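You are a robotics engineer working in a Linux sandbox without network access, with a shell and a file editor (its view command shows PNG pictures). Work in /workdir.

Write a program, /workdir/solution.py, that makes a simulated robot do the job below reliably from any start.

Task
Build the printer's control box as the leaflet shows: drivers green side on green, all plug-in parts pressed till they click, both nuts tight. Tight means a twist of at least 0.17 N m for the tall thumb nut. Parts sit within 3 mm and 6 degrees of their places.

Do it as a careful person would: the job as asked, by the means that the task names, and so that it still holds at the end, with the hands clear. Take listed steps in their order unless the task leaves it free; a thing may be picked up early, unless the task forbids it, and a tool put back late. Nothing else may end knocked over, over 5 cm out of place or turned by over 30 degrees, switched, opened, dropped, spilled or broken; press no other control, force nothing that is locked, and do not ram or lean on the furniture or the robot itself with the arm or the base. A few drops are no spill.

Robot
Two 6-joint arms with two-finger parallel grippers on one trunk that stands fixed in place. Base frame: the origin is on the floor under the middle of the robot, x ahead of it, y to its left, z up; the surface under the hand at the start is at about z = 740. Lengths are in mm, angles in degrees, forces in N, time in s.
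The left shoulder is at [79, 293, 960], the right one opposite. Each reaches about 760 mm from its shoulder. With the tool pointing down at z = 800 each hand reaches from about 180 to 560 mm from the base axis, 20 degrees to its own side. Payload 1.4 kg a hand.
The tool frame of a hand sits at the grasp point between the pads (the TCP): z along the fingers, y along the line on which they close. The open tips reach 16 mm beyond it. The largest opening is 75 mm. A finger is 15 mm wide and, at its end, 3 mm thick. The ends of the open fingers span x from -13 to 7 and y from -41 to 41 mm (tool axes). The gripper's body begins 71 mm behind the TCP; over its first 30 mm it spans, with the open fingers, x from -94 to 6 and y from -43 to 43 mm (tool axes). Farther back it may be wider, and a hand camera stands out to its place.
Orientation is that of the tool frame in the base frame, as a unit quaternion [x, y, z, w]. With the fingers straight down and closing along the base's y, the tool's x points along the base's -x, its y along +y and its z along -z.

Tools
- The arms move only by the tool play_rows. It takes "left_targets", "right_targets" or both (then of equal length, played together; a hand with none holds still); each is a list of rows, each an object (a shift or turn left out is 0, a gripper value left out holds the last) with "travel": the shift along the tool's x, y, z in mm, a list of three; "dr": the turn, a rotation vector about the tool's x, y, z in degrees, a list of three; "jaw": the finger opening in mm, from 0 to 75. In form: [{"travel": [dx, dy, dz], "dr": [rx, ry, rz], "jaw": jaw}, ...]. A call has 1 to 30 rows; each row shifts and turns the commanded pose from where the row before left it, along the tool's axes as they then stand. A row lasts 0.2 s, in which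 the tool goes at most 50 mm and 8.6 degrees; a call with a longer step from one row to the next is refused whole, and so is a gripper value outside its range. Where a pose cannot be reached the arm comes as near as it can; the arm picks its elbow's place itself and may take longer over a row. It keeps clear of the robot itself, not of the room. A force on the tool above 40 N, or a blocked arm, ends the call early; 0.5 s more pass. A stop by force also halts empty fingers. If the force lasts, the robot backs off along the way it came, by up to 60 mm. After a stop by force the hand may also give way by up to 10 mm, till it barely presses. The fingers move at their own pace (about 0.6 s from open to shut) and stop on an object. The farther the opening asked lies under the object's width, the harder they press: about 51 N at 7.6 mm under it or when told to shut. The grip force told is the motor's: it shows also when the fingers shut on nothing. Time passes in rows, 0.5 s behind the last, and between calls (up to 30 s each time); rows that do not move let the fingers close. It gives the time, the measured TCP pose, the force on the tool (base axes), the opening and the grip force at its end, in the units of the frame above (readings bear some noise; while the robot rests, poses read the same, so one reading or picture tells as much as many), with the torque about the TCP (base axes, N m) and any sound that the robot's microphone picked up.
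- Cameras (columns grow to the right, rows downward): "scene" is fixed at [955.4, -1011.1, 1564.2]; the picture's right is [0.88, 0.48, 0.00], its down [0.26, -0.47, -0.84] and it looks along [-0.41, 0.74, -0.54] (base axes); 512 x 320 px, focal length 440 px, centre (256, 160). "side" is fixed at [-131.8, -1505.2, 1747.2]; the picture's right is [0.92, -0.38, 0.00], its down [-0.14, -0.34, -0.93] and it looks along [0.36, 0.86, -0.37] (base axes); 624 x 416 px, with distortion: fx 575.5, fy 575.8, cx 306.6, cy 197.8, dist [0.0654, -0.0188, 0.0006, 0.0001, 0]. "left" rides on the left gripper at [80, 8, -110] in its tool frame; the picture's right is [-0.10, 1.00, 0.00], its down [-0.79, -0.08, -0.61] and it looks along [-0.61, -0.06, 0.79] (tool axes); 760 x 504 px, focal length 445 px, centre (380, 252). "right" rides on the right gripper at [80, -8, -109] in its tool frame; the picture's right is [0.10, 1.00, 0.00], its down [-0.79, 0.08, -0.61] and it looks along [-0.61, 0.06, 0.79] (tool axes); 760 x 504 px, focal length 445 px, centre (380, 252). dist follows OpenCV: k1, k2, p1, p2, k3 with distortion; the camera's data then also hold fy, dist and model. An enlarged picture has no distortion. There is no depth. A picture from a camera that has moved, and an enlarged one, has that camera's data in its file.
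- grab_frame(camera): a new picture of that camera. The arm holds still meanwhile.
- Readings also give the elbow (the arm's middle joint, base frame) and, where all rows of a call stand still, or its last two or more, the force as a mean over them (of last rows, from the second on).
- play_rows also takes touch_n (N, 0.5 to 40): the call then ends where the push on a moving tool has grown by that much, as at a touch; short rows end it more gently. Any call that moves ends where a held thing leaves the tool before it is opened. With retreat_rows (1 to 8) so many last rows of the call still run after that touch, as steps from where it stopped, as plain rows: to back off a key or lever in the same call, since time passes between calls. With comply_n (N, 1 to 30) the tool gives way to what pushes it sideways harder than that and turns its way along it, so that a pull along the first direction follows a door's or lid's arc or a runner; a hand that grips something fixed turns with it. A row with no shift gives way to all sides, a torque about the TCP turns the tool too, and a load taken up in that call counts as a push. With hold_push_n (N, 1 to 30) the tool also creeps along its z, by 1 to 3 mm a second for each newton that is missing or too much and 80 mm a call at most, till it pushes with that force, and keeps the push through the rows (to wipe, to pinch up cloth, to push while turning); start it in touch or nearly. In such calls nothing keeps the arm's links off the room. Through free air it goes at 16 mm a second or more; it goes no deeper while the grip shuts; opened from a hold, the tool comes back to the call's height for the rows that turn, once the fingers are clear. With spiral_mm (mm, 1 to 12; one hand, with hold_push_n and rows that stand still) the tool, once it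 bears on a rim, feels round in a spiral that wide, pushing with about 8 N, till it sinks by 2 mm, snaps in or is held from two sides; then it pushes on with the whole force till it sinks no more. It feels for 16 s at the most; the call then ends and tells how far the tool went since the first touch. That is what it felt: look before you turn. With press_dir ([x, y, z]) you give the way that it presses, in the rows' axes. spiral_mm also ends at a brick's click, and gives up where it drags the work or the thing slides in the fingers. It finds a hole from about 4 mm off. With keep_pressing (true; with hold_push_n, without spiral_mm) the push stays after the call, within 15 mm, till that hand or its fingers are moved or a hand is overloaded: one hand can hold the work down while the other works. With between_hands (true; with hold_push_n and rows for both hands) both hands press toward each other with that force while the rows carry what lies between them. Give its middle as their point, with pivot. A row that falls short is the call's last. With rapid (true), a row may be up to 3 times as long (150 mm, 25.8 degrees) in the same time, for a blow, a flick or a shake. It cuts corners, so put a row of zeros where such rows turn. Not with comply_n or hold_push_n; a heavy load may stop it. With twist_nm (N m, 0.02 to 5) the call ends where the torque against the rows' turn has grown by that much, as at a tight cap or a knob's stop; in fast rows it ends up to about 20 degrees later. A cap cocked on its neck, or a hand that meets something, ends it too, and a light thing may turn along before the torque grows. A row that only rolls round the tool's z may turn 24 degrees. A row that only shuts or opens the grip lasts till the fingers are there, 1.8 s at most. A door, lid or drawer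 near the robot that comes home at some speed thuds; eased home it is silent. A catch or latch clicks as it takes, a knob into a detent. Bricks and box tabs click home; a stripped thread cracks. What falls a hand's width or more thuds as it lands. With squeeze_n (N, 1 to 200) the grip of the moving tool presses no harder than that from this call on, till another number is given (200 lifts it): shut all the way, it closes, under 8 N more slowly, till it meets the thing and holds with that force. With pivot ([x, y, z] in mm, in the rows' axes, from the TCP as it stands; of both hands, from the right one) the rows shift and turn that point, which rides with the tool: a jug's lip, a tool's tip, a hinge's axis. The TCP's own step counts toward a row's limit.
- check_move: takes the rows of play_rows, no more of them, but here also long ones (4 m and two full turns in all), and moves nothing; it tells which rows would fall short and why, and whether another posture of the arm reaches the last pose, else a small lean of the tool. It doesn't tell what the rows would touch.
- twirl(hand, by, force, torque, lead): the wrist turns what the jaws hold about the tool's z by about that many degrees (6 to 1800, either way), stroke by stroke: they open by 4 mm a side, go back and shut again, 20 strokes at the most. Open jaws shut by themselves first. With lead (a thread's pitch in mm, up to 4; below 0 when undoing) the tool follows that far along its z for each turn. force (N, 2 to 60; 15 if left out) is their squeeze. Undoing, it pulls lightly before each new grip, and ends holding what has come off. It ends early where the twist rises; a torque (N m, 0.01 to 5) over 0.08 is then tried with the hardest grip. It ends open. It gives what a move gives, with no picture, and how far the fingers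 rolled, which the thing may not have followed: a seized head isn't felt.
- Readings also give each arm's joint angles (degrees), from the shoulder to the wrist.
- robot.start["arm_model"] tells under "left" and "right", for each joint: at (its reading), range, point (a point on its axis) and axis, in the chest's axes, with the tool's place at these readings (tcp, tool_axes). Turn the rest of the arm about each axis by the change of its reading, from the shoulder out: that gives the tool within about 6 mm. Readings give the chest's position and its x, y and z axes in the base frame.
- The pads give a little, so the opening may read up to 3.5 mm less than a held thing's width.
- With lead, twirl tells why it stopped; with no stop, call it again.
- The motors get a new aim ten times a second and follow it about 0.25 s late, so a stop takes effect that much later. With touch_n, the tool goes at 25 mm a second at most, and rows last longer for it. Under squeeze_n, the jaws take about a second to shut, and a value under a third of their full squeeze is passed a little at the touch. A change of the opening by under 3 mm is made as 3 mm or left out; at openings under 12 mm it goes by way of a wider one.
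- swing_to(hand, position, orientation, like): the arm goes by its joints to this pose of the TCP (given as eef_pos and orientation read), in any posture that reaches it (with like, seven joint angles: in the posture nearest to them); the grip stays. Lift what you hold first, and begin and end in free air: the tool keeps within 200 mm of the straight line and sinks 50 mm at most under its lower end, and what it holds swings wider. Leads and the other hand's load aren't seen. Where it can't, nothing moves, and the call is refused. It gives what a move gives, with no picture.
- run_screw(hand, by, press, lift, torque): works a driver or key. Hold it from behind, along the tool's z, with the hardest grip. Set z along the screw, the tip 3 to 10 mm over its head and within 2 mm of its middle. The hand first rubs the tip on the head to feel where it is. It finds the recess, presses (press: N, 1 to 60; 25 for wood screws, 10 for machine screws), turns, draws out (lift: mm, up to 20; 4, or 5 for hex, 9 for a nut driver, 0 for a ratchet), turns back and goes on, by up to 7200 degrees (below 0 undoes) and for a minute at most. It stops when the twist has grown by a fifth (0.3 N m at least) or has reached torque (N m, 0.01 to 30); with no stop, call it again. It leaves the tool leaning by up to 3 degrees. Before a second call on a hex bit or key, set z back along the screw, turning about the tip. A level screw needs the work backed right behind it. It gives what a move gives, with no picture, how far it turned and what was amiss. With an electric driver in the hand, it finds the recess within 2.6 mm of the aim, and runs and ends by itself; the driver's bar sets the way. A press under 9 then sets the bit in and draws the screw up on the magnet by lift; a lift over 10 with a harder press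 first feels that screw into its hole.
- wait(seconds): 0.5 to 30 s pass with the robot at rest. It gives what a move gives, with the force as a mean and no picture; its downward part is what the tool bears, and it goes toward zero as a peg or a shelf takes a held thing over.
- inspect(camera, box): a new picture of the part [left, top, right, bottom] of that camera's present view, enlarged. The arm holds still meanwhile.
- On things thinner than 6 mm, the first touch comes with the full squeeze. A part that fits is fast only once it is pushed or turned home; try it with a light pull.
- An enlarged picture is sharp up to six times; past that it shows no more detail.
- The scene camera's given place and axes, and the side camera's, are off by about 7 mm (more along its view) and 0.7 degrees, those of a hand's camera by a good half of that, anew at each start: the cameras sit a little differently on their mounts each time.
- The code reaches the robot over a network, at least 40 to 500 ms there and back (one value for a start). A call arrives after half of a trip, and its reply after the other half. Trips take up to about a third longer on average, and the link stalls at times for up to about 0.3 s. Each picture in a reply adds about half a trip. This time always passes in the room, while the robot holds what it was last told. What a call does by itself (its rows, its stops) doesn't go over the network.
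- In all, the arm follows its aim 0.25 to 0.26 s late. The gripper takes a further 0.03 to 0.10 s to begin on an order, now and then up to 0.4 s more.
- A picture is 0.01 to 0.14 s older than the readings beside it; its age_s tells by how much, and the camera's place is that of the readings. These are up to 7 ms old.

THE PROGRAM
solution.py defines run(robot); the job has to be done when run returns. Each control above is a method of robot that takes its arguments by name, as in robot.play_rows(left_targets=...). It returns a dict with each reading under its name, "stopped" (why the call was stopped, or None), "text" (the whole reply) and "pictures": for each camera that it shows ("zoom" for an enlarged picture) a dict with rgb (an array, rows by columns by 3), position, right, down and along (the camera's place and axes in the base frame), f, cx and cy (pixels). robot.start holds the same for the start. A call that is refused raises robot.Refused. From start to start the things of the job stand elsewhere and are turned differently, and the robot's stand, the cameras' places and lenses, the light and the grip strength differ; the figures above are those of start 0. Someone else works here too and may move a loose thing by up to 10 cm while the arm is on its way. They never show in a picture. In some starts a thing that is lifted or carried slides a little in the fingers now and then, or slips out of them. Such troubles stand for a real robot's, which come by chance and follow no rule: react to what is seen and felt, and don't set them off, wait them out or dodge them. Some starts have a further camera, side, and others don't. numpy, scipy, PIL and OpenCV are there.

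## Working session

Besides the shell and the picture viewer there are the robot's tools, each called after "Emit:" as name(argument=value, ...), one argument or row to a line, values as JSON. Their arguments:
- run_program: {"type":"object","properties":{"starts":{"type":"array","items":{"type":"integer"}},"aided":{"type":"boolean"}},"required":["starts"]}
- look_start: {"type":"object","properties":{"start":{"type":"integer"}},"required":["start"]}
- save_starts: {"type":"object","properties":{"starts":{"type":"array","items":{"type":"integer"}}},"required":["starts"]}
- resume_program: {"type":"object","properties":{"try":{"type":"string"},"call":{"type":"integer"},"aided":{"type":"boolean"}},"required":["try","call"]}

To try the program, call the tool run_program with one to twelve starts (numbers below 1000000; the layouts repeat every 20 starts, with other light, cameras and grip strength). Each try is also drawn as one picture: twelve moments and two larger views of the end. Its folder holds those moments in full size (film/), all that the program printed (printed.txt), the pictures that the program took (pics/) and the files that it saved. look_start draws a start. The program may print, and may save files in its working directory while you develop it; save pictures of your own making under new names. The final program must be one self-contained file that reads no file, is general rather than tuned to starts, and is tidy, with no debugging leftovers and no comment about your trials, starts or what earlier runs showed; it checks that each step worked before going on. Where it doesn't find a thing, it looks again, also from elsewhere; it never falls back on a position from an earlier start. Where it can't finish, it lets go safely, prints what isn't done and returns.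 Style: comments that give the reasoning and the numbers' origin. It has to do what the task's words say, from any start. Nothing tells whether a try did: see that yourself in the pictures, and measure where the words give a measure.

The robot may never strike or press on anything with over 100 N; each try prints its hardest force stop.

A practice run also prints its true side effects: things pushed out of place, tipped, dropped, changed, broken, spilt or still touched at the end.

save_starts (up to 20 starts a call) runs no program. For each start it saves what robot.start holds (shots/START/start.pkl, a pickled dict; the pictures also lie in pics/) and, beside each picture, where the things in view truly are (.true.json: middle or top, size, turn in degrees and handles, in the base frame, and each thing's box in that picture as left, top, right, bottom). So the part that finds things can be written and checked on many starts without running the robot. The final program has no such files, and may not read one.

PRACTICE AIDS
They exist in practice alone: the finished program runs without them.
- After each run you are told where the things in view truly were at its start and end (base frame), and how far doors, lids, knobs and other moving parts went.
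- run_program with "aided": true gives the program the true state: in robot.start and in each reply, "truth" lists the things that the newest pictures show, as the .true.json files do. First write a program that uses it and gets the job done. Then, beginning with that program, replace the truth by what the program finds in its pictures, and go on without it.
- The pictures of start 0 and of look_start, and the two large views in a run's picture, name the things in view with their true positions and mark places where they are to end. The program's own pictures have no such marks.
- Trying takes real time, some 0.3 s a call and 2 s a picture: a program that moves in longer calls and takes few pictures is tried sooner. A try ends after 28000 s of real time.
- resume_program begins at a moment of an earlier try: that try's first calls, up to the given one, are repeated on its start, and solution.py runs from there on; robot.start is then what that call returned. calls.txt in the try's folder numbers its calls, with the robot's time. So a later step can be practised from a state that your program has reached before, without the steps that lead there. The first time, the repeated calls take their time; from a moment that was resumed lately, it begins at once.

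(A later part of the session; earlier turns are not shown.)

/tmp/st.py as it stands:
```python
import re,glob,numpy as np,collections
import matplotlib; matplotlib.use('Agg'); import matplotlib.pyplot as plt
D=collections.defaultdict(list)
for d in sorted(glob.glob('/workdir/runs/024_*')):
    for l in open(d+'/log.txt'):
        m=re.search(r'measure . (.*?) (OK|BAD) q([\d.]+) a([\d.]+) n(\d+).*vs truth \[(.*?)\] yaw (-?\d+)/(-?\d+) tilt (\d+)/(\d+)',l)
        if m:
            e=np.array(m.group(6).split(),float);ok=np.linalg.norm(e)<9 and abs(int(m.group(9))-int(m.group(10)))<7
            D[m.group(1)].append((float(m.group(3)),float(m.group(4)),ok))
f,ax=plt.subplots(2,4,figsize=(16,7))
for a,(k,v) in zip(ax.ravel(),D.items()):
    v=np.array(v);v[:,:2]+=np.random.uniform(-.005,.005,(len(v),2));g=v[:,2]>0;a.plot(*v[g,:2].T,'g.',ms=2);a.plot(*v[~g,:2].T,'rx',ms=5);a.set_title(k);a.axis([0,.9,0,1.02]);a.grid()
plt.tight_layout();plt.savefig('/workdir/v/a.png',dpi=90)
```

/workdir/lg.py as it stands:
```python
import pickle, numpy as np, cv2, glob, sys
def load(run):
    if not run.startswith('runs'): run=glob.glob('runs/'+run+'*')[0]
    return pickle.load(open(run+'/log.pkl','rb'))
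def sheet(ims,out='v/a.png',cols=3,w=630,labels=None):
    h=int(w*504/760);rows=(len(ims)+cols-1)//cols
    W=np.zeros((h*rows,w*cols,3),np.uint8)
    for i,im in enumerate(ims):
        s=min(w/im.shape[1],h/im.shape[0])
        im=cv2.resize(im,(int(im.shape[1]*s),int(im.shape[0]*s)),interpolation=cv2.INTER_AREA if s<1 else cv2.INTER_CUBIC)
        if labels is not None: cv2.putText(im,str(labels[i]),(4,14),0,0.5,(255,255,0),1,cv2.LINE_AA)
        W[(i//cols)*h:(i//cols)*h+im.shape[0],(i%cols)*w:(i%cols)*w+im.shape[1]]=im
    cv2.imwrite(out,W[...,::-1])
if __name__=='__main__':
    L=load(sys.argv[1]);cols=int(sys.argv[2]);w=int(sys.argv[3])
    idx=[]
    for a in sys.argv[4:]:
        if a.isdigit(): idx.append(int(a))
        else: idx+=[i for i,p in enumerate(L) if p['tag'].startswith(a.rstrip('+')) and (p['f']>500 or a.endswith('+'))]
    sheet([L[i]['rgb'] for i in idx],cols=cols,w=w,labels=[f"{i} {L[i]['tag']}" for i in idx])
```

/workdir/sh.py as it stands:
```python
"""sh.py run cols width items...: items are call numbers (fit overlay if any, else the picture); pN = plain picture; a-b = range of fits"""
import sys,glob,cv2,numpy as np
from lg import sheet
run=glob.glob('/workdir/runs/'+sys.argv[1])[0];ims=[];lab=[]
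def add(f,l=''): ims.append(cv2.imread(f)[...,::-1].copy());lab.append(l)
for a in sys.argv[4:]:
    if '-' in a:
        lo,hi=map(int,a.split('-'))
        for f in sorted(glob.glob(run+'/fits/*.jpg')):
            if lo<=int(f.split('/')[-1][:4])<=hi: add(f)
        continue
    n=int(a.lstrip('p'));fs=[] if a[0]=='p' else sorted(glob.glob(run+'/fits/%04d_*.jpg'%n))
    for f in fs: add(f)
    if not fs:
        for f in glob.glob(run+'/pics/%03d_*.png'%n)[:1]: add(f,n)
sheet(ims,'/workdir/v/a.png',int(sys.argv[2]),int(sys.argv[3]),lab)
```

```bash
cd /workdir && ls /tmp/*.py /tmp/*.pkl 2>/dev/null; cat ed.py fake.py smoke.py cks.py stg.py st.py hl.sh lo.sh; cat /tmp/tr.py; ls runs | tail -30; cp -r src bak_ctx10
```

```text
/tmp/a.py
/tmp/b.py
/tmp/c1.py
/tmp/c2.py
/tmp/c3.py
/tmp/c4.py
/tmp/ck.py
/tmp/col.pkl
/tmp/col.py
/tmp/col2.py
/tmp/colx.pkl
/tmp/e.py
/tmp/f1.py
/tmp/f2.py
/tmp/f3.py
/tmp/h.py
/tmp/k1.py
/tmp/k2.py
/tmp/k3.py
/tmp/l1.py
/tmp/n.py
/tmp/n2.py
/tmp/o1.py
/tmp/p1.py
/tmp/p2.py
/tmp/p3.py
/tmp/q.py
/tmp/st.py
/tmp/t.py
/tmp/t1.py
/tmp/tl.py
/tmp/tr.py
def sub(f, old, new, n=1):
    import glob
    p=glob.glob('/workdir/src/%s*'%f)[0];s=open(p).read()
    assert s.count(old)>=1,('missing',old)
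    assert n!=1 or s.count(old)==1,('many',old)
    open(p,'w').write(s.replace(old,new))
def between(f, start, end, new):
    import glob
    p=glob.glob('/workdir/src/%s*'%f)[0];s=open(p).read()
    a=s.index(start);b=s.index(end,a+1) if end else len(s)
    open(p,'w').write(s[:a]+new+s[b:])
"""A kinematic stand-in with blank pictures, to catch plain bugs and to time the planning."""
import pickle,numpy as np
class Fake:
    class Refused(Exception): pass
    def __init__(s,G,start=0):
        s.G=G;s.start=pickle.load(open(f'/workdir/shots/{start}/start.pkl','rb'));s.r={k:v for k,v in s.start.items() if k!='pictures'};s.r.update(text='',stopped=None)
    def play_rows(s,**k):
        G=s.G
        for h in('left','right'):
            T=G['pose'](G['Rotation'].from_quat(s.r[h+'_orientation']).as_matrix(),s.r[h+'_eef_pos'])
            rows=k.get(h+'_targets',[]);assert len(rows)<=30
            for r in rows:
                assert np.linalg.norm(r.get('travel',[0]))<=50 and np.linalg.norm(r.get('dr',[0]))<=8.6
                T=T@G['pose'](G['turn'](r.get('dr',[0,0,0])),r.get('travel',[0,0,0]));s.r['time_s']+=.2
                if 'jaw' in r:s.r[h+'_grip_width']=r['jaw']
            s.r[h+'_orientation']=G['Rotation'].from_matrix(T[:3,:3]).as_quat();s.r[h+'_eef_pos']=T[:3,3]
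        return dict(s.r)
    def grab_frame(s,camera): return dict(s.r,pictures={camera:s.start['pictures'][camera]})
    def inspect(s,camera,box): return dict(s.r,pictures={'zoom':s.start['pictures'][camera]})
import os,sys,time
os.makedirs('/tmp/smoke',exist_ok=True);sys.path.insert(0,'/workdir');os.chdir('/tmp/smoke')
from fake import Fake
G={'__name__':'sol'};exec(compile(open('/workdir/solution.py').read(),'solution.py','exec'),G)
G['Job'].TRIES=1
t=time.time();G['run'](Fake(G));print('ok',time.time()-t)
from dev import *
exec(open('/workdir/devtail.py').read().replace("open('log.txt', 'w')","open('/tmp/log.txt','w')").replace("'fits.pkl'","'/tmp/fits.pkl'").replace("'fits","'/tmp/fits"))
_D['robot']=None
def load_ck(run,n): return restore('/workdir/runs/%s/ck/%s.pkl'%(run,n))
from dev import *
from fake import Fake
from truths import truth
KN={'controller case':CASE,'controller card':CARD,'fan hood':HOOD}
def world(s):
    b=Bench(Fake(globals(),s))
    for t in truth(s):
        k=next((k for n,k in KN.items() if t['name'].startswith(n)),None)
        if k:
            T=pose(turn(t['yaw']*Z),t['centre'])@shift(-k.shape.middle)
            if k is CASE: T[2,3]=TABLE
            b.add(Part(k,T))
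        elif any(n in t['name'] for n in('driver','terminal','fuse','nut')): b.add(Part(TERMINAL,shift(t['centre'])))
    return b
if __name__=='__main__':
  for s in map(int,sys.argv[1:]):
    b=world(s);g=lambda k:next(p for p in b.parts if p.kind is k)
    case=g(CASE);b.built=[case];t0=time.time()
    o=case_options(b,case,[(g(CARD),CARD_SEAT),(g(HOOD),HOOD_SEAT)],NUT_SEATS)
    move,work,hand,i,goal=min(o,key=lambda o:o[0]+o[1])
    print(s,'from',case.T[:2,3].round(),round(heading(case.T[:3,0])),'w0 %.0f'%o[0][1],'->',hand and hand.name,goal[:2,3].round(),round(heading(goal[:3,0])),'move %.0f work %.0f'%(move,work),
      [('%.1f'%c,h.name[0],int(tilt_of(g_)),st,int(tilt_of(T))) for c,h,g_,st,T in [fastening_plan(b,goal@HOOD_SEAT,seat) for seat in NUT_SEATS]],'%.0fs'%(time.time()-t0),flush=True)
import re,glob,numpy as np,collections,sys
D=collections.defaultdict(list)
for d in sorted(glob.glob('/workdir/runs/%s_*'%sys.argv[1])):
    for l in open(d+'/log.txt'):
        m=re.search(r'measure . (.*?) (OK|BAD) q([\d.]+) a([\d.]+) n(\d+).*vs truth \[(.*?)\] yaw (-?\d+)/(-?\d+) tilt (\d+)/(\d+)',l)
        if m and m.group(1)!='case':
            e=np.array(m.group(6).split(),float);ok=np.linalg.norm(e)<10 and abs(int(m.group(9))-int(m.group(10)))<8
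            D[m.group(1),m.group(2),ok].append('%s:%s q%s a%s'%(d.split('start')[1],l.split()[0],m.group(3)[1:],m.group(4)[1:]))
for k in sorted(D):
    print(k,len(D[k]),'' if k[1:]==('OK',True) else ', '.join(D[k][::len(D[k])//14+1]))
#!/bin/bash
# hl.sh run from to: condensed log
W=220 /workdir/lo.sh $1 $2 $3 $4 | grep -v " aim " | sed -E 's/^ ?([0-9]+) [0-9]+ /\1 /; s/moved\(tool\) \[[^]]*\] \[[^]]*\] //; s/measure //; s/vs truth //; s/motor //; s/thumb //; s/ block//; s/votes [0-9.]+//' | cut -c1-${C:-130}
#!/bin/bash
# lo.sh run [from [to]] [-m]: the log without (or with -m: with) the motion lines
f=$(ls -d /workdir/runs/$1)/log.txt; a=${2:-0}; b=${3:-99999}
awk -v a=$a -v b=$b -v m=$4 '$1>=a && $1<=b && (m=="-m" || $3!=".")' $f | sed 's/array//g; s/np.float64//g; s/  */ /g; s/\[ /[/g; s/ \]/]/g' | cut -c1-${W:-190}
import sys; sys.path.insert(0,'/workdir')
from dev import *
from fake import Fake
from stg import world
b=world(3); rng=np.random.default_rng(1)
rob=b.robot
log=[]
orig=rob.play_rows
def pr(**k):
    for h in b.hands:
        T=h.reading
        for r in k.get(h.name+'_targets',[]):
            T=T@pose(turn(r.get('dr',[0,0,0])),r.get('travel',[0,0,0])); log.append((h.arm.inverse(T),T))
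    return orig(**k)
rob.play_rows=pr
worst=[]
for h in b.hands:
    h.other.travel(h.other.rest)
    mp=meeting_poses(h)
    vp=np.vstack([h.viewpoints(t,370,130) for t in CELLS[::37]])
    low=stack(ATTITUDES[rng.integers(len(ATTITUDES),size=4000)],rng.uniform([330,-350,750],[680,350,800],(4000,3)))
    low=low[np.isfinite(reach_cost(h,low,low@shift(-45*Z)))]@shift(-45*Z)
    print(len(mp),len(vp),len(low))
    for i in range(200):
        S=[mp,vp,low,h.rest[None]][rng.integers(4)]
        T=S[rng.integers(len(S))]; log.clear(); q0=h.q
        try: h.travel(T)
        except Trouble as t: print('T',t)
        q=np.array([q0]+[l[0] for l in log]); 
        worst.append((np.abs(np.diff(q,axis=0)).max(),q[:,2].min(),q[:,4].min(),q[:,4].max(),np.abs(q[:,3]).max(),len(q),gap(h.T,T)[0],min(carry(l[1],h.extent)[:,2].min() for l in log)))
w=np.array(worst); np.set_printoptions(precision=1,suppress=True)
print(np.percentile(w,[0,5,50,95,99,100],axis=0))
021_start18
021_start2
021_start3
021_start4
021_start5
021_start6
021_start8
022_start0
022_start1
022_start2
022_start3
022_start4
022_start5
022_start6
022_start8
023_start1
024_start0
024_start1
024_start10
024_start11
024_start12
024_start13
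024_start14
024_start15
024_start2
024_start4
024_start7
024_start9
025_start0
025_start13
```

View /workdir/start0/pics/000_scene.png

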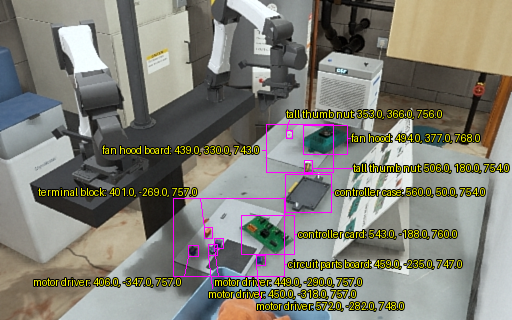

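```bash
cd /workdir && ./hl.sh 024_start4 1255 1440 | cut -c1-200 | head -70; W=200 ./lo.sh 024_start4 1335 1365 -m | head -50
```

```text
1256 r hood OK q0.67 a0.96 n432 [3.8 0.5 0.7] yaw -82/-82 tilt 3/3 
1260 stroke False False 99 w 22.6 at [1. -4.7 45.9] F [2.2 0.5 3.2] Tq [15. 0. 3.] <412 86 791 y-3 t3> <396 169 758 y-82 t3>
1263 r hood BAD q0.28 a0.68 n436 [-0.3 2.1 -0.2] yaw -80/-76 tilt 3/4 
1269 TROUBLE the box has moved
1273 identify l hood OK [401.2 181.3 766.] q0.55 a0.96 n629 low 10 [-0.3 -0.9 -1.4] yaw -82/-82 tilt 1/0
1273 tighten 6.78517683922486 right 100 24.000000000000004 [363.2 227.7 800.1] [-2.6 -46.9 -88.3]
1283 r hood OK q0.65 a0.94 n359 [1.8 2.3 0.6] yaw -82/-82 tilt 1/0 
1285 r hood OK q0.65 a0.96 n298 [2. 2.8 1.3] yaw -82/-82 tilt 1/0 
1288 r hood OK q0.65 a0.95 n537 [1.5 2.3 1.7] yaw -82/-82 tilt 1/0 
1293 stroke False False 100 w 22.3 at [2. -2.4 47.8] F [-0.9 -4. -0.2] Tq [13. -10. 0.] <414 84 783 y-93 t0> <397 169 754 y-82 t0>
1296 r hood OK q0.64 a0.94 n472 [3.5 1.1 0.5] yaw -82/-82 tilt 1/0 
1300 stroke False False 99 w 22.6 at [0.4 -5.5 46.] F [-0.3 -1.6 -1.3] Tq [-4. -1. -1.] <414 83 784 y169 t1> <397 167 755 y-82 t1>
1303 r hood OK q0.61 a0.91 n500 [4. 0.5 0.6] yaw -80/-79 tilt 1/0 
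1307 stroke False True 75 w 22.6 at [2.5 -4.1 44.3] F [0.9 0.8 2.4] Tq [15. 12. -5.] <420 81 783 y111 t0> <400 165 754 y-79 t0>
1310 r hood OK q0.63 a0.94 n395 [3.9 0.4 0.8] yaw -80/-80 tilt 1/0 
1313 stroke True False 100 w 22.3 at [0.3 -3.7 47.9] F [-0.7 -1.1 0.3] Tq [-10. -14. 1.] <420 81 783 y12 t0> <400 164 755 y-79 t0>
1316 r hood OK q0.64 a0.95 n412 [3.6 0.8 1.2] yaw -80/-80 tilt 1/0 
1320 stroke True False 99 w 22.1 at [0.6 -4.2 48.9] F [0.4 0.4 -0.5] Tq [-15. -7. 2.] <420 80 782 y-88 t0> <400 164 755 y-79 t0>
1323 r hood OK q0.65 a0.94 n428 [3.5 1.1 0.1] yaw -80/-80 tilt 1/0 
1326 stroke True False 99 w 22.1 at [1.1 -2.8 47.2] F [-1.8 -1.6 0.1] Tq [-5. -27. 1.] <420 80 783 y173 t0> <400 163 755 y-79 t0>
1329 r hood OK q0.65 a0.95 n413 [3.5 1. -0.2] yaw -80/-80 tilt 0/0 
1333 stroke True False 99 w 22.3 at [1.7 -2.7 47.8] F [-1. -0.3 0.6] Tq [-28. 2. -1.] <419 79 783 y75 t1> <400 162 755 y-80 t1>
1336 r hood OK q0.62 a0.91 n533 [3.2 1.3 0.4] yaw -78/-78 tilt 0/1 
1340 stroke True False 100 w 22.3 at [0.1 -3.1 46.8] F [-1. -1.9 -0.2] Tq [-2. -16. 2.] <424 79 785 y-11 t1> <402 161 756 y-78 t1>
1343 r hood OK q0.60 a0.85 n501 [3.6 0.6 -0.1] yaw -74/-73 tilt 1/1 
1351 TROUBLE the right hand was stopped: stopped in row 6 (right hand): the force on the tool passed its limit at 44 N (the readin
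1351 tighten 6.832324865667774 right 100 24.000000000000004 [398.8 227.8 802.3] [-2.6 -46.9 -88.3]
1353 TROUBLE the right hand does not follow
1353 tighten 6.832324865667774 right 100 24.000000000000004 [398.8 227.8 802.3] [-2.6 -46.9 -88.3]
1355 TROUBLE the right hand does not follow
1355 tighten 6.832324865667774 right 100 24.000000000000004 [398.8 227.8 802.3] [-2.6 -46.9 -88.3]
1357 TROUBLE the right hand does not follow
1357 tighten 6.832324865667774 right 100 24.000000000000004 [398.8 227.8 802.3] [-2.6 -46.9 -88.3]
1358 TROUBLE the right hand does not follow
1358 tighten 6.832324865667774 right 100 24.000000000000004 [398.8 227.8 802.3] [-2.6 -46.9 -88.3]
1359 TROUBLE the right hand does not follow
1359 tighten 6.832324865667774 right 100 24.000000000000004 [398.8 227.8 802.3] [-2.6 -46.9 -88.3]
1361 TROUBLE the right hand does not follow
1361 tighten 6.832324865667774 right 100 24.000000000000004 [398.8 227.8 802.3] [-2.6 -46.9 -88.3]
1371 TROUBLE the left hand does not bear where it should
1371 tighten 6.832324865667774 right 100 24.000000000000004 [398.8 227.8 802.3] [-2.6 -46.9 -88.3]
1381 TROUBLE the left hand does not bear where it should
1381 tighten 6.832324865667774 right 100 24.000000000000004 [398.8 227.8 802.3] [-2.6 -46.9 -88.3]
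1392 TROUBLE the left hand does not bear where it should
1392 tighten 6.832324865667774 right 100 24.000000000000004 [398.8 227.8 802.3] [-2.6 -46.9 -88.3]
1404 TROUBLE the left hand does not bear where it should
1404 tighten 6.832324865667774 right 100 24.000000000000004 [398.8 227.8 802.3] [-2.6 -46.9 -88.3]
1415 TROUBLE the left hand does not bear where it should
1415 tighten 6.832324865667774 right 100 24.000000000000004 [398.8 227.8 802.3] [-2.6 -46.9 -88.3]
1427 TROUBLE the left hand does not bear where it should
1427 SKIP Trouble('gave up after 14 tries') 
1427 == checkpoint 1427 done 10
1335 2324 . r 15 d [-14.9 -4.7 7.] at [433.9 90.1 812.] F [-1.7 -1.6 0.5] w 40.4 stops so far: 2, the hardest at 54 N
1336 2324 measure r hood OK q0.62 a0.91 n533 moved(tool) [0.8 -1.4 -1.1] [-0.8 0.1 -1.4] vs truth [3.2 1.3 0.4] yaw -78/-78 tilt 0/1 
1337 2327 . r 2 d [8.5 6.7 -1.8] at [430. 79.1 809.3] F [0.9 1.3 1.3] w 40.4 stops so far: 2, the hardest at 54 N
1338 2328 . r 2 d [-0.3 -1.3 -0.3] at [431.2 79.3 807.5] F [-1.4 -0.5 0.3] w 40.4 stops so far: 2, the hardest at 54 N
1339 2329 . r 1 d [0 0 0] [0] {'squeeze_n': 200} at [431. 79.8 807.7] F [0. -0.1 0.1] w 22.3 stops so far: 2, the hardest at 54 N
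1340 2333 . r 15 d [2.6 7.7 -1.4] {'twist_nm': 0.26} at [425.2 80. 808.8] F [-1. -1.9 -0.2] w 22.3 stops so far: 2, the hardest at 54 N
1340 2333 stroke True False 100 w 22.3 at [0.1 -3.1 46.8] F [-1. -1.9 -0.2] Tq [-2. -16. 2.] <424 79 785 y-11 t1> <402 161 756 y-78 t1>
1341 2334 . r 1 d [0 0 0] [40.0] at [426.2 73.1 809.] F [-0.7 -3.7 0.7] w 40.0 stops so far: 2, the hardest at 54 N
1342 2337 . r 15 d [-15. -5.3 6.9] at [435.8 91.7 809.7] F [-1.4 -1.7 0.2] w 40.4 stops so far: 2, the hardest at 54 N
1343 2337 measure r hood OK q0.60 a0.85 n501 moved(tool) [2.4 -4.8 -1.4] [-2. 0.5 -4.1] vs truth [3.6 0.6 -0.1] yaw -74/-73 tilt 1/1 
1344 2342 . r 6 d [48.2 50.4 43.6] at [433.8 86.8 804.2] F [-0.9 -1.2 5.4] w 40.4 stopped in row 6 (right hand): the force on the tool passed its limit at 44 N (the readings are from after the stop); 
1345 2344 . r 6 d [17.8 40.4 17.3] at [429.5 82.8 798.3] F [5.9 1.4 20.9] w 40.8 stops so far: 3, the hardest at 54 N
1346 2345 . r 4 d [21.1 67.9 15.7] at [422.2 74.2 790.1] F [13.3 7.1 22.7] w 41.5 right hand out of reach, approached as far as the arm can: row 3 (row 3: joint 4 at its end (1 is at the shoulder); sh
1347 2346 . r 30 d [406.8 96.6 -212.6] at [421.4 73.6 789.8] F [12.2 6.8 24.4] w 41.7 right hand out of reach, approached as far as the arm can: row 1 (row 1: joint 4 at its end (1 is at the shoulder)
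1348 2346 . r 1 d [0 0 0] at [421.3 73.5 789.8] F [12.3 5.2 24.9] w 41.5 stops so far: 3, the hardest at 54 N
1349 2348 . l 4 d [12.1 -8.8 -20.] at [360.8 208.3 827.6] F [0.3 -0.1 -1.3] w 0.0 stops so far: 3, the hardest at 54 N
1350 2349 . l 2 d [10.2 -7.5 -17.2] at [359.8 207.4 848.9] F [0.8 -0.1 0.] w 0.0 stops so far: 3, the hardest at 54 N
1351 2352 . l 13 d [22. 204.9 -187.7] at [251.6 441.6 971.6] F [-0.4 0. -0.1] w 0.0 stops so far: 3, the hardest at 54 N
1351 2352 TROUBLE the right hand was stopped: stopped in row 6 (right hand): the force on the tool passed its limit at 44 N (the readings are from after the stop); the commanded pose is now the measur
1351 2352 tighten 6.832324865667774 right 100 24.000000000000004 [398.8 227.8 802.3] [-2.6 -46.9 -88.3]
1352 2353 . r 30 d [396.2 91.2 -223.] at [419.5 70.9 789.3] F [14.7 5.8 24.2] w 41.7 right hand out of reach, approached as far as the arm can: row 1 (row 1: joint 4 at its end (1 is at the shoulder);
1353 2354 . r 1 d [0 0 0] at [419.4 69.9 789.6] F [13.4 4.6 24.7] w 41.5 stops so far: 3, the hardest at 54 N
1353 2354 TROUBLE the right hand does not follow
1353 2354 tighten 6.832324865667774 right 100 24.000000000000004 [398.8 227.8 802.3] [-2.6 -46.9 -88.3]
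1354 2354 . r 30 d [382. 83.3 -243.3] at [419.1 69.2 789.] F [15.4 6.3 25.5] w 41.9 right hand out of reach, approached as far as the arm can: row 1 (row 1: joint 4 at its end (1 is at the shoulder); 
1355 2355 . r 1 d [0 0 0] at [419. 69. 789.] F [12.9 5.1 27.1] w 41.5 stops so far: 3, the hardest at 54 N
1355 2355 TROUBLE the right hand does not follow
1355 2355 tighten 6.832324865667774 right 100 24.000000000000004 [398.8 227.8 802.3] [-2.6 -46.9 -88.3]
1356 2356 . r 30 d [381.5 84.1 -241.8] at [417.6 68. 788.7] F [15.7 6.9 26.7] w 41.9 right hand out of reach, approached as far as the arm can: row 1 (row 1: joint 4 at its end (1 is at the shoulder);
1357 2357 . r 1 d [0 0 0] at [417.4 67.9 788.7] F [14. 6.2 27.3] w 41.7 stops so far: 3, the hardest at 54 N
1357 2357 TROUBLE the right hand does not follow
1357 2357 tighten 6.832324865667774 right 100 24.000000000000004 [398.8 227.8 802.3] [-2.6 -46.9 -88.3]
1358 2358 . r 28 d [372. 64.7 -254.5] at [409.9 61.7 790.] F [13.9 4.8 24.7] w 41.5 right hand out of reach, approached as far as the arm can: row 1 (row 1: joint 4 at its end (1 is at the shoulder); 
1358 2358 TROUBLE the right hand does not follow
1358 2358 tighten 6.832324865667774 right 100 24.000000000000004 [398.8 227.8 802.3] [-2.6 -46.9 -88.3]
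1359 2358 . r 28 d [371.9 64.3 -242.8] at [350.8 14.3 785.8] F [0.6 -0.2 0.2] w 40.4 right hand out of reach, approached as far as the arm can: row 1 (row 1: joint 4 at its end (1 is at the shoulder);
1359 2358 TROUBLE the right hand does not follow
1359 2358 tighten 6.832324865667774 right 100 24.000000000000004 [398.8 227.8 802.3] [-2.6 -46.9 -88.3]
1360 2364 . r 27 d [335.4 21.9 -224.4] at [240.5 -432.8 1008.] F [-0.4 -0.8 0.1] w 40.4 stops so far: 3, the hardest at 54 N
1361 2365 . swing_to r 0 d [0 0 0] {'position': [250.0, -440.0, 970.0], 'orientation': [0, 1, 0, 0], 'like': [-30.891686407174134, 0.17693438347348225, 0.0, 106.69702270096658, 73.12604291555995, 90.0
1361 2365 TROUBLE the right hand does not follow
1361 2365 tighten 6.832324865667774 right 100 24.000000000000004 [398.8 227.8 802.3] [-2.6 -46.9 -88.3]
1362 2368 . l 13 d [-79.3 -213.9 180.6] at [397.3 226.3 830.3] F [0.9 -0.2 0.3] w 0.0 stops so far: 3, the hardest at 54 N
1363 2369 . l 1 d [0 0 0] [0] {'squeeze_n': 200} at [397.4 226.4 830.2] F [0.9 0.8 0.4] w 0.0 stops so far: 3, the hardest at 54 N
1364 2370 . l 3 d [-10. 5.2 18.1] at [398.8 228. 809.4] F [-0.3 -0.7 -0.1] w 0.0 stops so far: 3, the hardest at 54 N
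1365 2371 . l 2 d [-0.9 -1. 0.3] at [399.5 228.2 808.7] F [-0.1 0. -0.3] w 0.0 stops so far: 3, the hardest at 54 N
```

```bash
cd /workdir && ./hl.sh 024_start11 0 9999 | tail -32 | cut -c1-170; echo; ./hl.sh 024_start14 0 9999 | grep -n -E "TROUBLE|SKIP|checkpoint" | tail -24 | cut -c1-150
```

```text
1275 r nut OK q0.47 a0.85 n155 [1.3 3.7 3.1] yaw 48/70 tilt 1/0 
1276 r hood OK q0.76 a0.90 n743 [0.6 3.6 3.] yaw 48/-133 tilt 1/0 
1278 r nut OK q0.48 a0.87 n143 [2. 3.6 1.7] yaw 47/67 tilt 1/0 
1279 r hood OK q0.75 a0.91 n718 [0.7 3. 2.1] yaw 47/-133 tilt 1/0 
1279 peck 0 nut 2.6 6.5 off [2.5 -0.2 6.5] [-0.2 -0.5 0.2] 
1279 == checkpoint 1279 inserted nut
1284 == checkpoint 1284 started
1284 tighten 2.4287680482266527 left 140 0.0 [331.3 -9.9 803.2] [13.6 44.9 -88.3]
1293 l hood OK q0.82 a0.94 n553 [0.2 2.5 -3.2] yaw 44/-136 tilt 1/0 
1295 l hood OK q0.81 a0.95 n566 [0.3 2.7 -1.8] yaw 44/-136 tilt 1/0 
1298 l hood OK q0.81 a0.95 n574 [-0.8 2.5 -2.4] yaw 44/-136 tilt 1/0 
1303 stroke False False 140 w 22.9 at [1.8 1.6 47.2] F [1.8 -1.4 3.4] Tq [-6. 1. 1.] <435 103 786 y-134 t0> <376 41 754 y43 t0>
1306 l hood OK q0.80 a0.95 n592 [0.1 2.1 -2.8] yaw 44/-137 tilt 1/0 
1309 stroke False False 140 w 23.0 at [1.1 0.8 50.7] F [1.8 -0.8 1.9] Tq [4. 6. 3.] <436 104 786 y87 t0> <376 42 754 y43 t0>
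1312 l hood OK q0.79 a0.95 n590 [0.8 2. -2.1] yaw 44/-137 tilt 1/0 
1316 stroke False False 139 w 22.6 at [1.2 1.1 49.9] F [0.8 -0.6 3.5] Tq [2. -4. 5.] <436 105 786 y-52 t0> <376 43 754 y43 t0>
1319 l hood OK q0.80 a0.95 n594 [0.1 2.9 -2.2] yaw 43/-137 tilt 1/0 
1322 stroke False False 139 w 22.8 at [0.5 0.3 50.] F [1.5 -1.6 4.] Tq [-2. 14. 2.] <437 105 785 y169 t0> <377 44 754 y43 t0>
1325 l hood OK q0.80 a0.95 n582 [0.5 2.5 -2.3] yaw 43/-137 tilt 1/0 
1329 stroke False False 139 w 22.7 at [0.6 -0.1 51.] F [0.4 -0.8 3.3] Tq [0. -1. 3.] <438 106 785 y31 t0> <377 45 754 y42 t0>
1332 l hood OK q0.80 a0.95 n588 [-0.1 2.5 -2.3] yaw 43/-137 tilt 1/0 
1336 stroke False False 140 w 22.6 at [1.7 1.3 49.4] F [1. -1.4 5.1] Tq [3. 5. 4.] <438 107 784 y-109 t0> <378 46 754 y42 t0>
1339 l hood OK q0.80 a0.95 n591 [-0.2 2.8 -2.6] yaw 43/-138 tilt 1/0 
1343 stroke False False 140 w 23.0 at [1.3 0.8 48.6] F [2.1 -0.9 0.6] Tq [0. -10. 2.] <439 108 784 y112 t0> <378 47 754 y42 t0>
1346 l hood OK q0.79 a0.95 n594 [-0.4 2.8 -2.4] yaw 43/-138 tilt 1/0 
1350 stroke False False 140 w 22.6 at [0.5 0.5 49.8] F [1.8 -1.1 3.] Tq [-2. 0. 3.] <439 108 784 y-25 t0> <378 48 754 y42 t0>
1353 l hood OK q0.80 a0.95 n588 [0.1 2.5 -2.2] yaw 42/-138 tilt 1/0 
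1356 stroke False False 140 w 22.6 at [0.7 0.4 50.2] F [1.8 -1.1 2.7] Tq [2. 7. 4.] <440 109 783 y-165 t0> <379 48 754 y42 t0>
1359 l hood OK q0.81 a0.95 n570 [-1.3 3.2 -3.8] yaw 42/-138 tilt 1/0 
1363 stroke False False 140 w 22.9 at [0.8 -0.4 48.9] F [2.9 -2. 0.2] Tq [0. 13. 1.] <440 110 783 y57 t0> <379 50 754 y42 t0>
1366 l hood OK q0.79 a0.94 n591 [-0.1 2.5 -2.3] yaw 42/-138 tilt 1/0 
1369 stroke False False 140 w 22.6 at [0. -0.3 50.3] F [1.2 -1.4 4.3] Tq [-3. 3. 2.] <441 111 783 y-82 t0> <379 50 754 y42 t0>

335:845 TROUBLE the fuse is not where it was
347:893 == checkpoint 893 holding fuse
359:911 == checkpoint 911 inserted fuse
363:918 == checkpoint 918 done 7
371:938 == checkpoint 938 holding hood
398:998 == checkpoint 998 inserted hood
401:1003 TROUBLE the hood does not sit in its place
409:1028 == checkpoint 1028 holding hood
443:1088 == checkpoint 1088 inserted hood
446:1093 TROUBLE the hood does not sit in its place
451:1136 TROUBLE the hood is not to be found again
458:1159 == checkpoint 1159 holding hood
485:1209 == checkpoint 1209 inserted hood
487:1214 TROUBLE the hood does not sit in its place
497:1264 == checkpoint 1264 holding hood
513:1296 == checkpoint 1296 inserted hood
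516:1301 TROUBLE the hood does not sit in its place
523:1323 == checkpoint 1323 holding hood
525:1327 TROUBLE the hood has turned in the right hand
527:1330 == checkpoint 1330 holding hood
550:1375 == checkpoint 1375 inserted hood
553:1380 TROUBLE the hood does not sit in its place
560:1402 == checkpoint 1402 holding hood
561:1403 SKIP Late() 
```

```bash
cd /workdir && ./hl.sh 024_start14 1085 1160 | cut -c1-170; W=170 ./lo.sh 024_start11 1369 1400 -m; python sh.py 024_start14 3 420 1093-1110
```

```text
1085 r case BAD q0.34 a0.83 n141 [3.9 -0.1 6.3] yaw 36/36 tilt 1/0 
1087 r hood OK q0.69 a0.94 n590 [-0.5 1.7 1.8] yaw -144/35 tilt 1/0 
1088 r case OK q0.46 a0.90 n88 [4.8 -0.7 7.2] yaw 35/36 tilt 1/0 
1088 peck 0 hood 3.6 11.3 off [-2.6 -2.1 10.] [-0.5 0.8 0.3] 
1088 == checkpoint 1088 inserted hood
1093 r hood OK q0.50 a0.74 n643 [-5.8 10.3 4.4] yaw -143/37 tilt 10/9 
1093 sits hood 5.1 9.8 [-3.1 -3.5 1.9] [-9.6 0.5 1.7]
1093 TROUBLE the hood does not sit in its place
1097 identify l hood BAD [402.6 53.5 766.] q0.36 a0.95 n571 low 5 [-1.2 -0.5 -3.5] yaw -143/37 tilt 10/9
1100 identify l hood BAD [395.6 44.7 766.] q0.26 a0.91 n621 low 6 [-0.8 0.5 -3.4] yaw -143/37 tilt 9/9
1105 identify l hood BAD [458.1 81.6 766.] q0.75 a0.96 n578 low 6 [0.5 1.2 -3.8] yaw 37/37 tilt 9/9
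1113 identify l hood BAD [423. 80.9 766.] q0.55 a0.94 n510 low 4 [-3.4 4. -4.6] yaw 36/37 tilt 10/9
1136 TROUBLE the hood is not to be found again
1139 identify r hood OK [405.9 50.2 766.] q0.39 a0.96 n673 low 9 [0.6 1.9 0.5] yaw -143/37 tilt 10/9
1139 pick hood 0.5 right [412.6 54.9 781.5] w40 pad[-0. 0. 40.] a+0
1144 r hood OK q0.69 a0.96 n618 [1. 1.4 2.5] yaw -143/37 tilt 10/9 
1147 r hood OK q0.68 a0.96 n597 [0.3 2.4 3.4] yaw -143/37 tilt 10/9 
1150 r hood OK q0.68 a0.96 n586 [-1. 2.8 2.5] yaw -143/37 tilt 10/9 
1159 holding w40 pad[0.1 -0.2 39.9] a+0 finish 0.0 onward inf
1159 == checkpoint 1159 holding hood
1369 3030 . l 20 d [0.1 1. 0.9] {'twist_nm': 0.1} at [441.2 110.3 807.6] F [1.2 -1.4 4.3] w 22.6 
1369 3030 stroke False False 140 w 22.6 at [0. -0.3 50.3] F [1.2 -1.4 4.3] Tq [-3. 3. 2.] <441 111 783 y-82 t0> <379 50 754 y42 t0>
1370 3032 . l 4 d [-0.5 -0.6 -24.9] at [441.3 109.5 825.2] F [1.1 0.8 -8.2] w 22.7 
1371 3034 . l 2 d [-0.7 -0.7 -27.6] at [443.4 110.3 853.] F [1.1 1.8 -7.7] w 23.2 
1372 3039 . l 21 d [330.4 -5. -120.1] at [247.9 434.2 972.6] F [-0.5 0. -4.2] w 22.4 
1373 3041 . r 4 d [9.1 8.9 -21.7] at [329.1 -0.4 806.6] F [1. 0.2 -0.5] w 0.0 
1374 3043 . r 3 d [17.9 17. -43.2] at [328.7 -0.8 855.5] F [0.2 0.1 -0.8] w 0.0 
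1375 3048 . r 23 d [-149.4 -355.2 -211.5] at [245.9 -444. 971.5] F [-0.2 0.5 -0.1] w 0.0 
```

View /workdir/v/a.png

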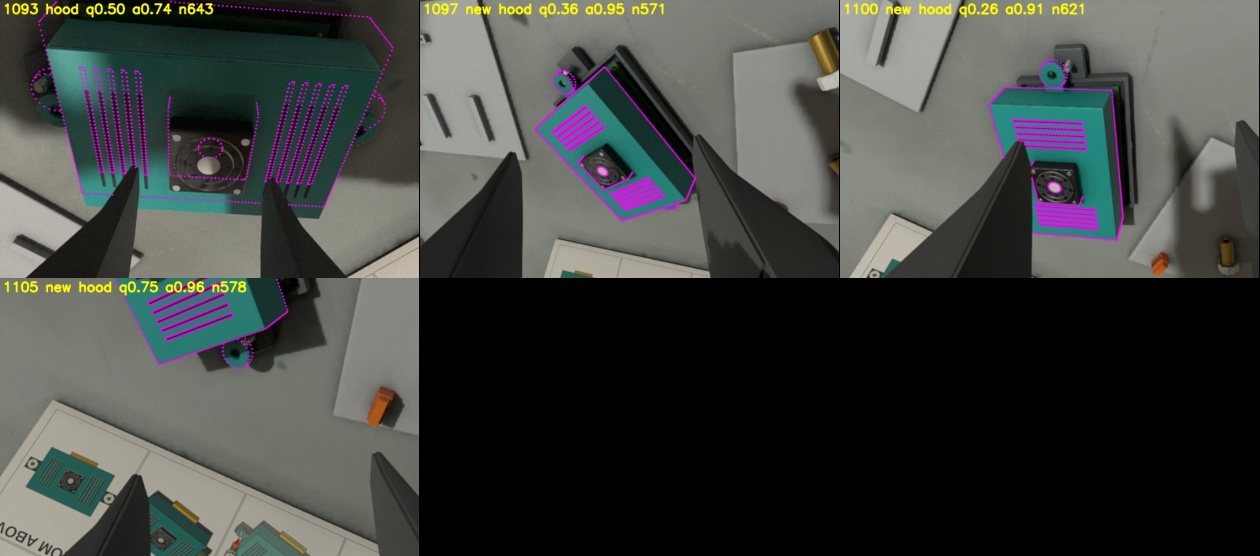

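```bash
cd /workdir && cat /tmp/col2.py | head -60; cat dev.py; grep -n "HULL\|PLATE\|MAST" src/*.py
```

```text
import sys; sys.path.insert(0,'/workdir')
from dev import *
Q,S,Lb,T=pickle.load(open('/tmp/col.pkl','rb'))
a=Arm(1)
sw=np.radians(-Q[:,0]);out=np.c_[np.cos(sw),np.sin(sw),0*sw]
sh=a.foot+20*out; le=np.radians(Q[:,1])[:,None]; up=np.sin(le)*out+np.cos(le)*Z
def dists(P,o):
    W=carry_each(T,P)
    d=np.stack([W[...,0]-o[0],np.maximum(W[...,2]-o[1],o[2]-W[...,2]),np.abs(W[...,1])-o[3]],-1)
    plate=norm(np.maximum(d,0),axis=-1)+np.minimum(d.max(-1),0)
    mast=norm(W[...,:2]-[o[4],0],axis=-1)-o[5]
    v=W-a.foot; base=norm(v-np.clip(v[...,2:],-80,o[8])*Z,axis=-1)-o[6]
    v=W-sh[:,None]; upper=norm(v-np.clip((v*up[:,None]).sum(-1,keepdims=True),0,264)*up[:,None],axis=-1)-o[7]
    return np.stack([plate,mast,base,upper],-1)
P0=np.array([[80,8,-110,25],[30,0,-130,10],[-80,35,-80,15],[-80,-35,-80,15],[0,35,-80,15],[0,-35,-80,15],[-44,0,-166,40],[0,38,8,8],[0,-38,8,8],[-44,0,-110,45],[-60,60,-60,10],[-60,-60,-60,10]],float)
o0=np.array([160,890,850,450,0,50,50,45,0.])
def clear(x):
    P=x[9:].reshape(-1,4); return dists(P[:,:3],x[:9])-P[None,:,3,None]
x0=np.r_[o0,P0.ravel()]
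c=clear(x0).min((1,2)); k=(c<60)|Lb
T,sh,up,Lb,Q=T[k],sh[k],up[k],Lb[k],Q[k];print(k.sum())
x=x0
for sc in (10,4):
    def res(x):
        c=clear(x).min((1,2))/sc
        return np.r_[np.sqrt(np.logaddexp(0,np.where(Lb,c,-c))*np.where(Lb,3,1)),(x-x0)/25]
    x=least_squares(res,x,max_nfev=25,diff_step=None).x
    c=clear(x).min((1,2));print(x[:9].round());print(x[9:].reshape(-1,4).round().tolist())
    print([(lo,int(((c>lo)&(c<=hi)).sum()),int(Lb[(c>lo)&(c<=hi)].sum())) for lo,hi in ((-99,-20),(-20,-10),(-10,-5),(-5,0),(0,5),(5,10),(10,20),(20,40),(40,999))],flush=True)
C=clear(x)[Lb];i=C.reshape(len(C),-1).argmin(1);print(np.bincount(i,minlength=48).reshape(-1,4).T)
pickle.dump(x,open('/tmp/colx.pkl','wb'))
k=Lb&(c>12)
for q,t in list(zip(Q[k],T[k]))[:8]: print(q.round(),'tcp',t[:3,3].round(),'cam',carry(t,[80,8,-110]).round(),'wr',carry(t,-a.TOOL).round())
import pickle, glob, time, sys, os
for _f in sorted(glob.glob('/workdir/src/[1-9]*.py')): exec(compile(open(_f).read(),_f,'exec'))
from lg import load, sheet
np.set_printoptions(precision=2,suppress=True,linewidth=170)
def camT(p): 
    u,s,vt=np.linalg.svd(np.c_[p['right'],p['down'],p['along']]);return pose(u@vt,p['position'])
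def draw(p,items,im=None,col=(255,0,255),k=1):
    im=p['rgb'].copy() if im is None else im
    if k!=1 and im.shape[0]==p['rgb'].shape[0]: im=cv2.resize(im,None,fx=k,fy=k,interpolation=cv2.INTER_CUBIC)
    v=View(p,(1,1,1))
    for shape,T in items:
        o=Outline(shape,T,v,(),most=5000)
        for u in v.pixel(carry(T,o.points)): cv2.circle(im,(int((u[0]*k-.5)*16),int((u[1]*k-.5)*16)),14,col,-1,cv2.LINE_AA,4)
    return im
def pnp(p,obj,pix):
    K=np.array([[p['f'],0,p['cx']],[0,p['f'],p['cy']],[0,0,1]])
    ok,r,t=cv2.solvePnP(np.float64(obj),np.float64(pix),K,None,flags=cv2.SOLVEPNP_SQPNP)
    r,t=cv2.solvePnPRefineLM(np.float64(obj),np.float64(pix),K,None,r,t)
    return pose(cv2.Rodrigues(r)[0],t.ravel())
def rectify(p,T,z,xr,yr,s):
    xs=np.arange(xr[0],xr[1],1/s)+.5/s;ys=np.arange(yr[1],yr[0],-1/s)-.5/s
    G=np.stack([*np.meshgrid(xs,ys),np.full((len(ys),len(xs)),z)],-1)
    v=View(p,(1,1,1));uv=v.pixel(carry(T,G))
    return cv2.remap(p['rgb'],np.float32(uv-.5),None,cv2.INTER_CUBIC)
def grid(im,xr,yr,s,step=10):
    im=im.copy()
    for x in range(int(np.ceil(xr[0]/step)*step),int(xr[1])+1,step):
        u=int((x-xr[0])*s);cv2.line(im,(u,0),(u,8),(255,255,0));cv2.putText(im,str(x),(u+2,18),0,.35,(255,255,0))
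        for y in range(int(np.ceil(yr[0]/step)*step),int(yr[1])+1,step): cv2.circle(im,(u,int((yr[1]-y)*s)),1,(255,255,0),-1)
    for y in range(int(np.ceil(yr[0]/step)*step),int(yr[1])+1,step): cv2.putText(im,str(y),(2,int((yr[1]-y)*s)+4),0,.35,(255,255,0))
    return im
def save(im,f='v/a.png'): cv2.imwrite(f,im[...,::-1])
def L(*a): pass
src/20_arm.py:10:PLATE = 160, 885
src/20_arm.py:12:MAST = 150
src/20_arm.py:29:    HULL = np.array([[x, side * y, z] for side in (1, -1) for x, y, z in (
src/20_arm.py:85:        q, hull = self.joints(T), carry_each(T, self.HULL)
src/20_arm.py:86:        stand = np.minimum((hull[..., ::2] - PLATE).max(-1), norm(hull[..., :2], axis=-1) - MAST).min(-1)
src/60_hand.py:180:        floor = np.interp(points[:, 0], (PLATE[0], PLATE[0] + 30), (PLATE[1] + 10, TABLE + self.TRAVEL))
src/70_search.py:113:                gains *= (-hand.arm.side * carry_each(poses, hand.arm.HULL)[..., 1]).max(1) < 170
src/80_plan.py:119:                 + 0.1 * over(hand.bench.overstep(carry_each(poses, Arm.HULL)), -10))
```

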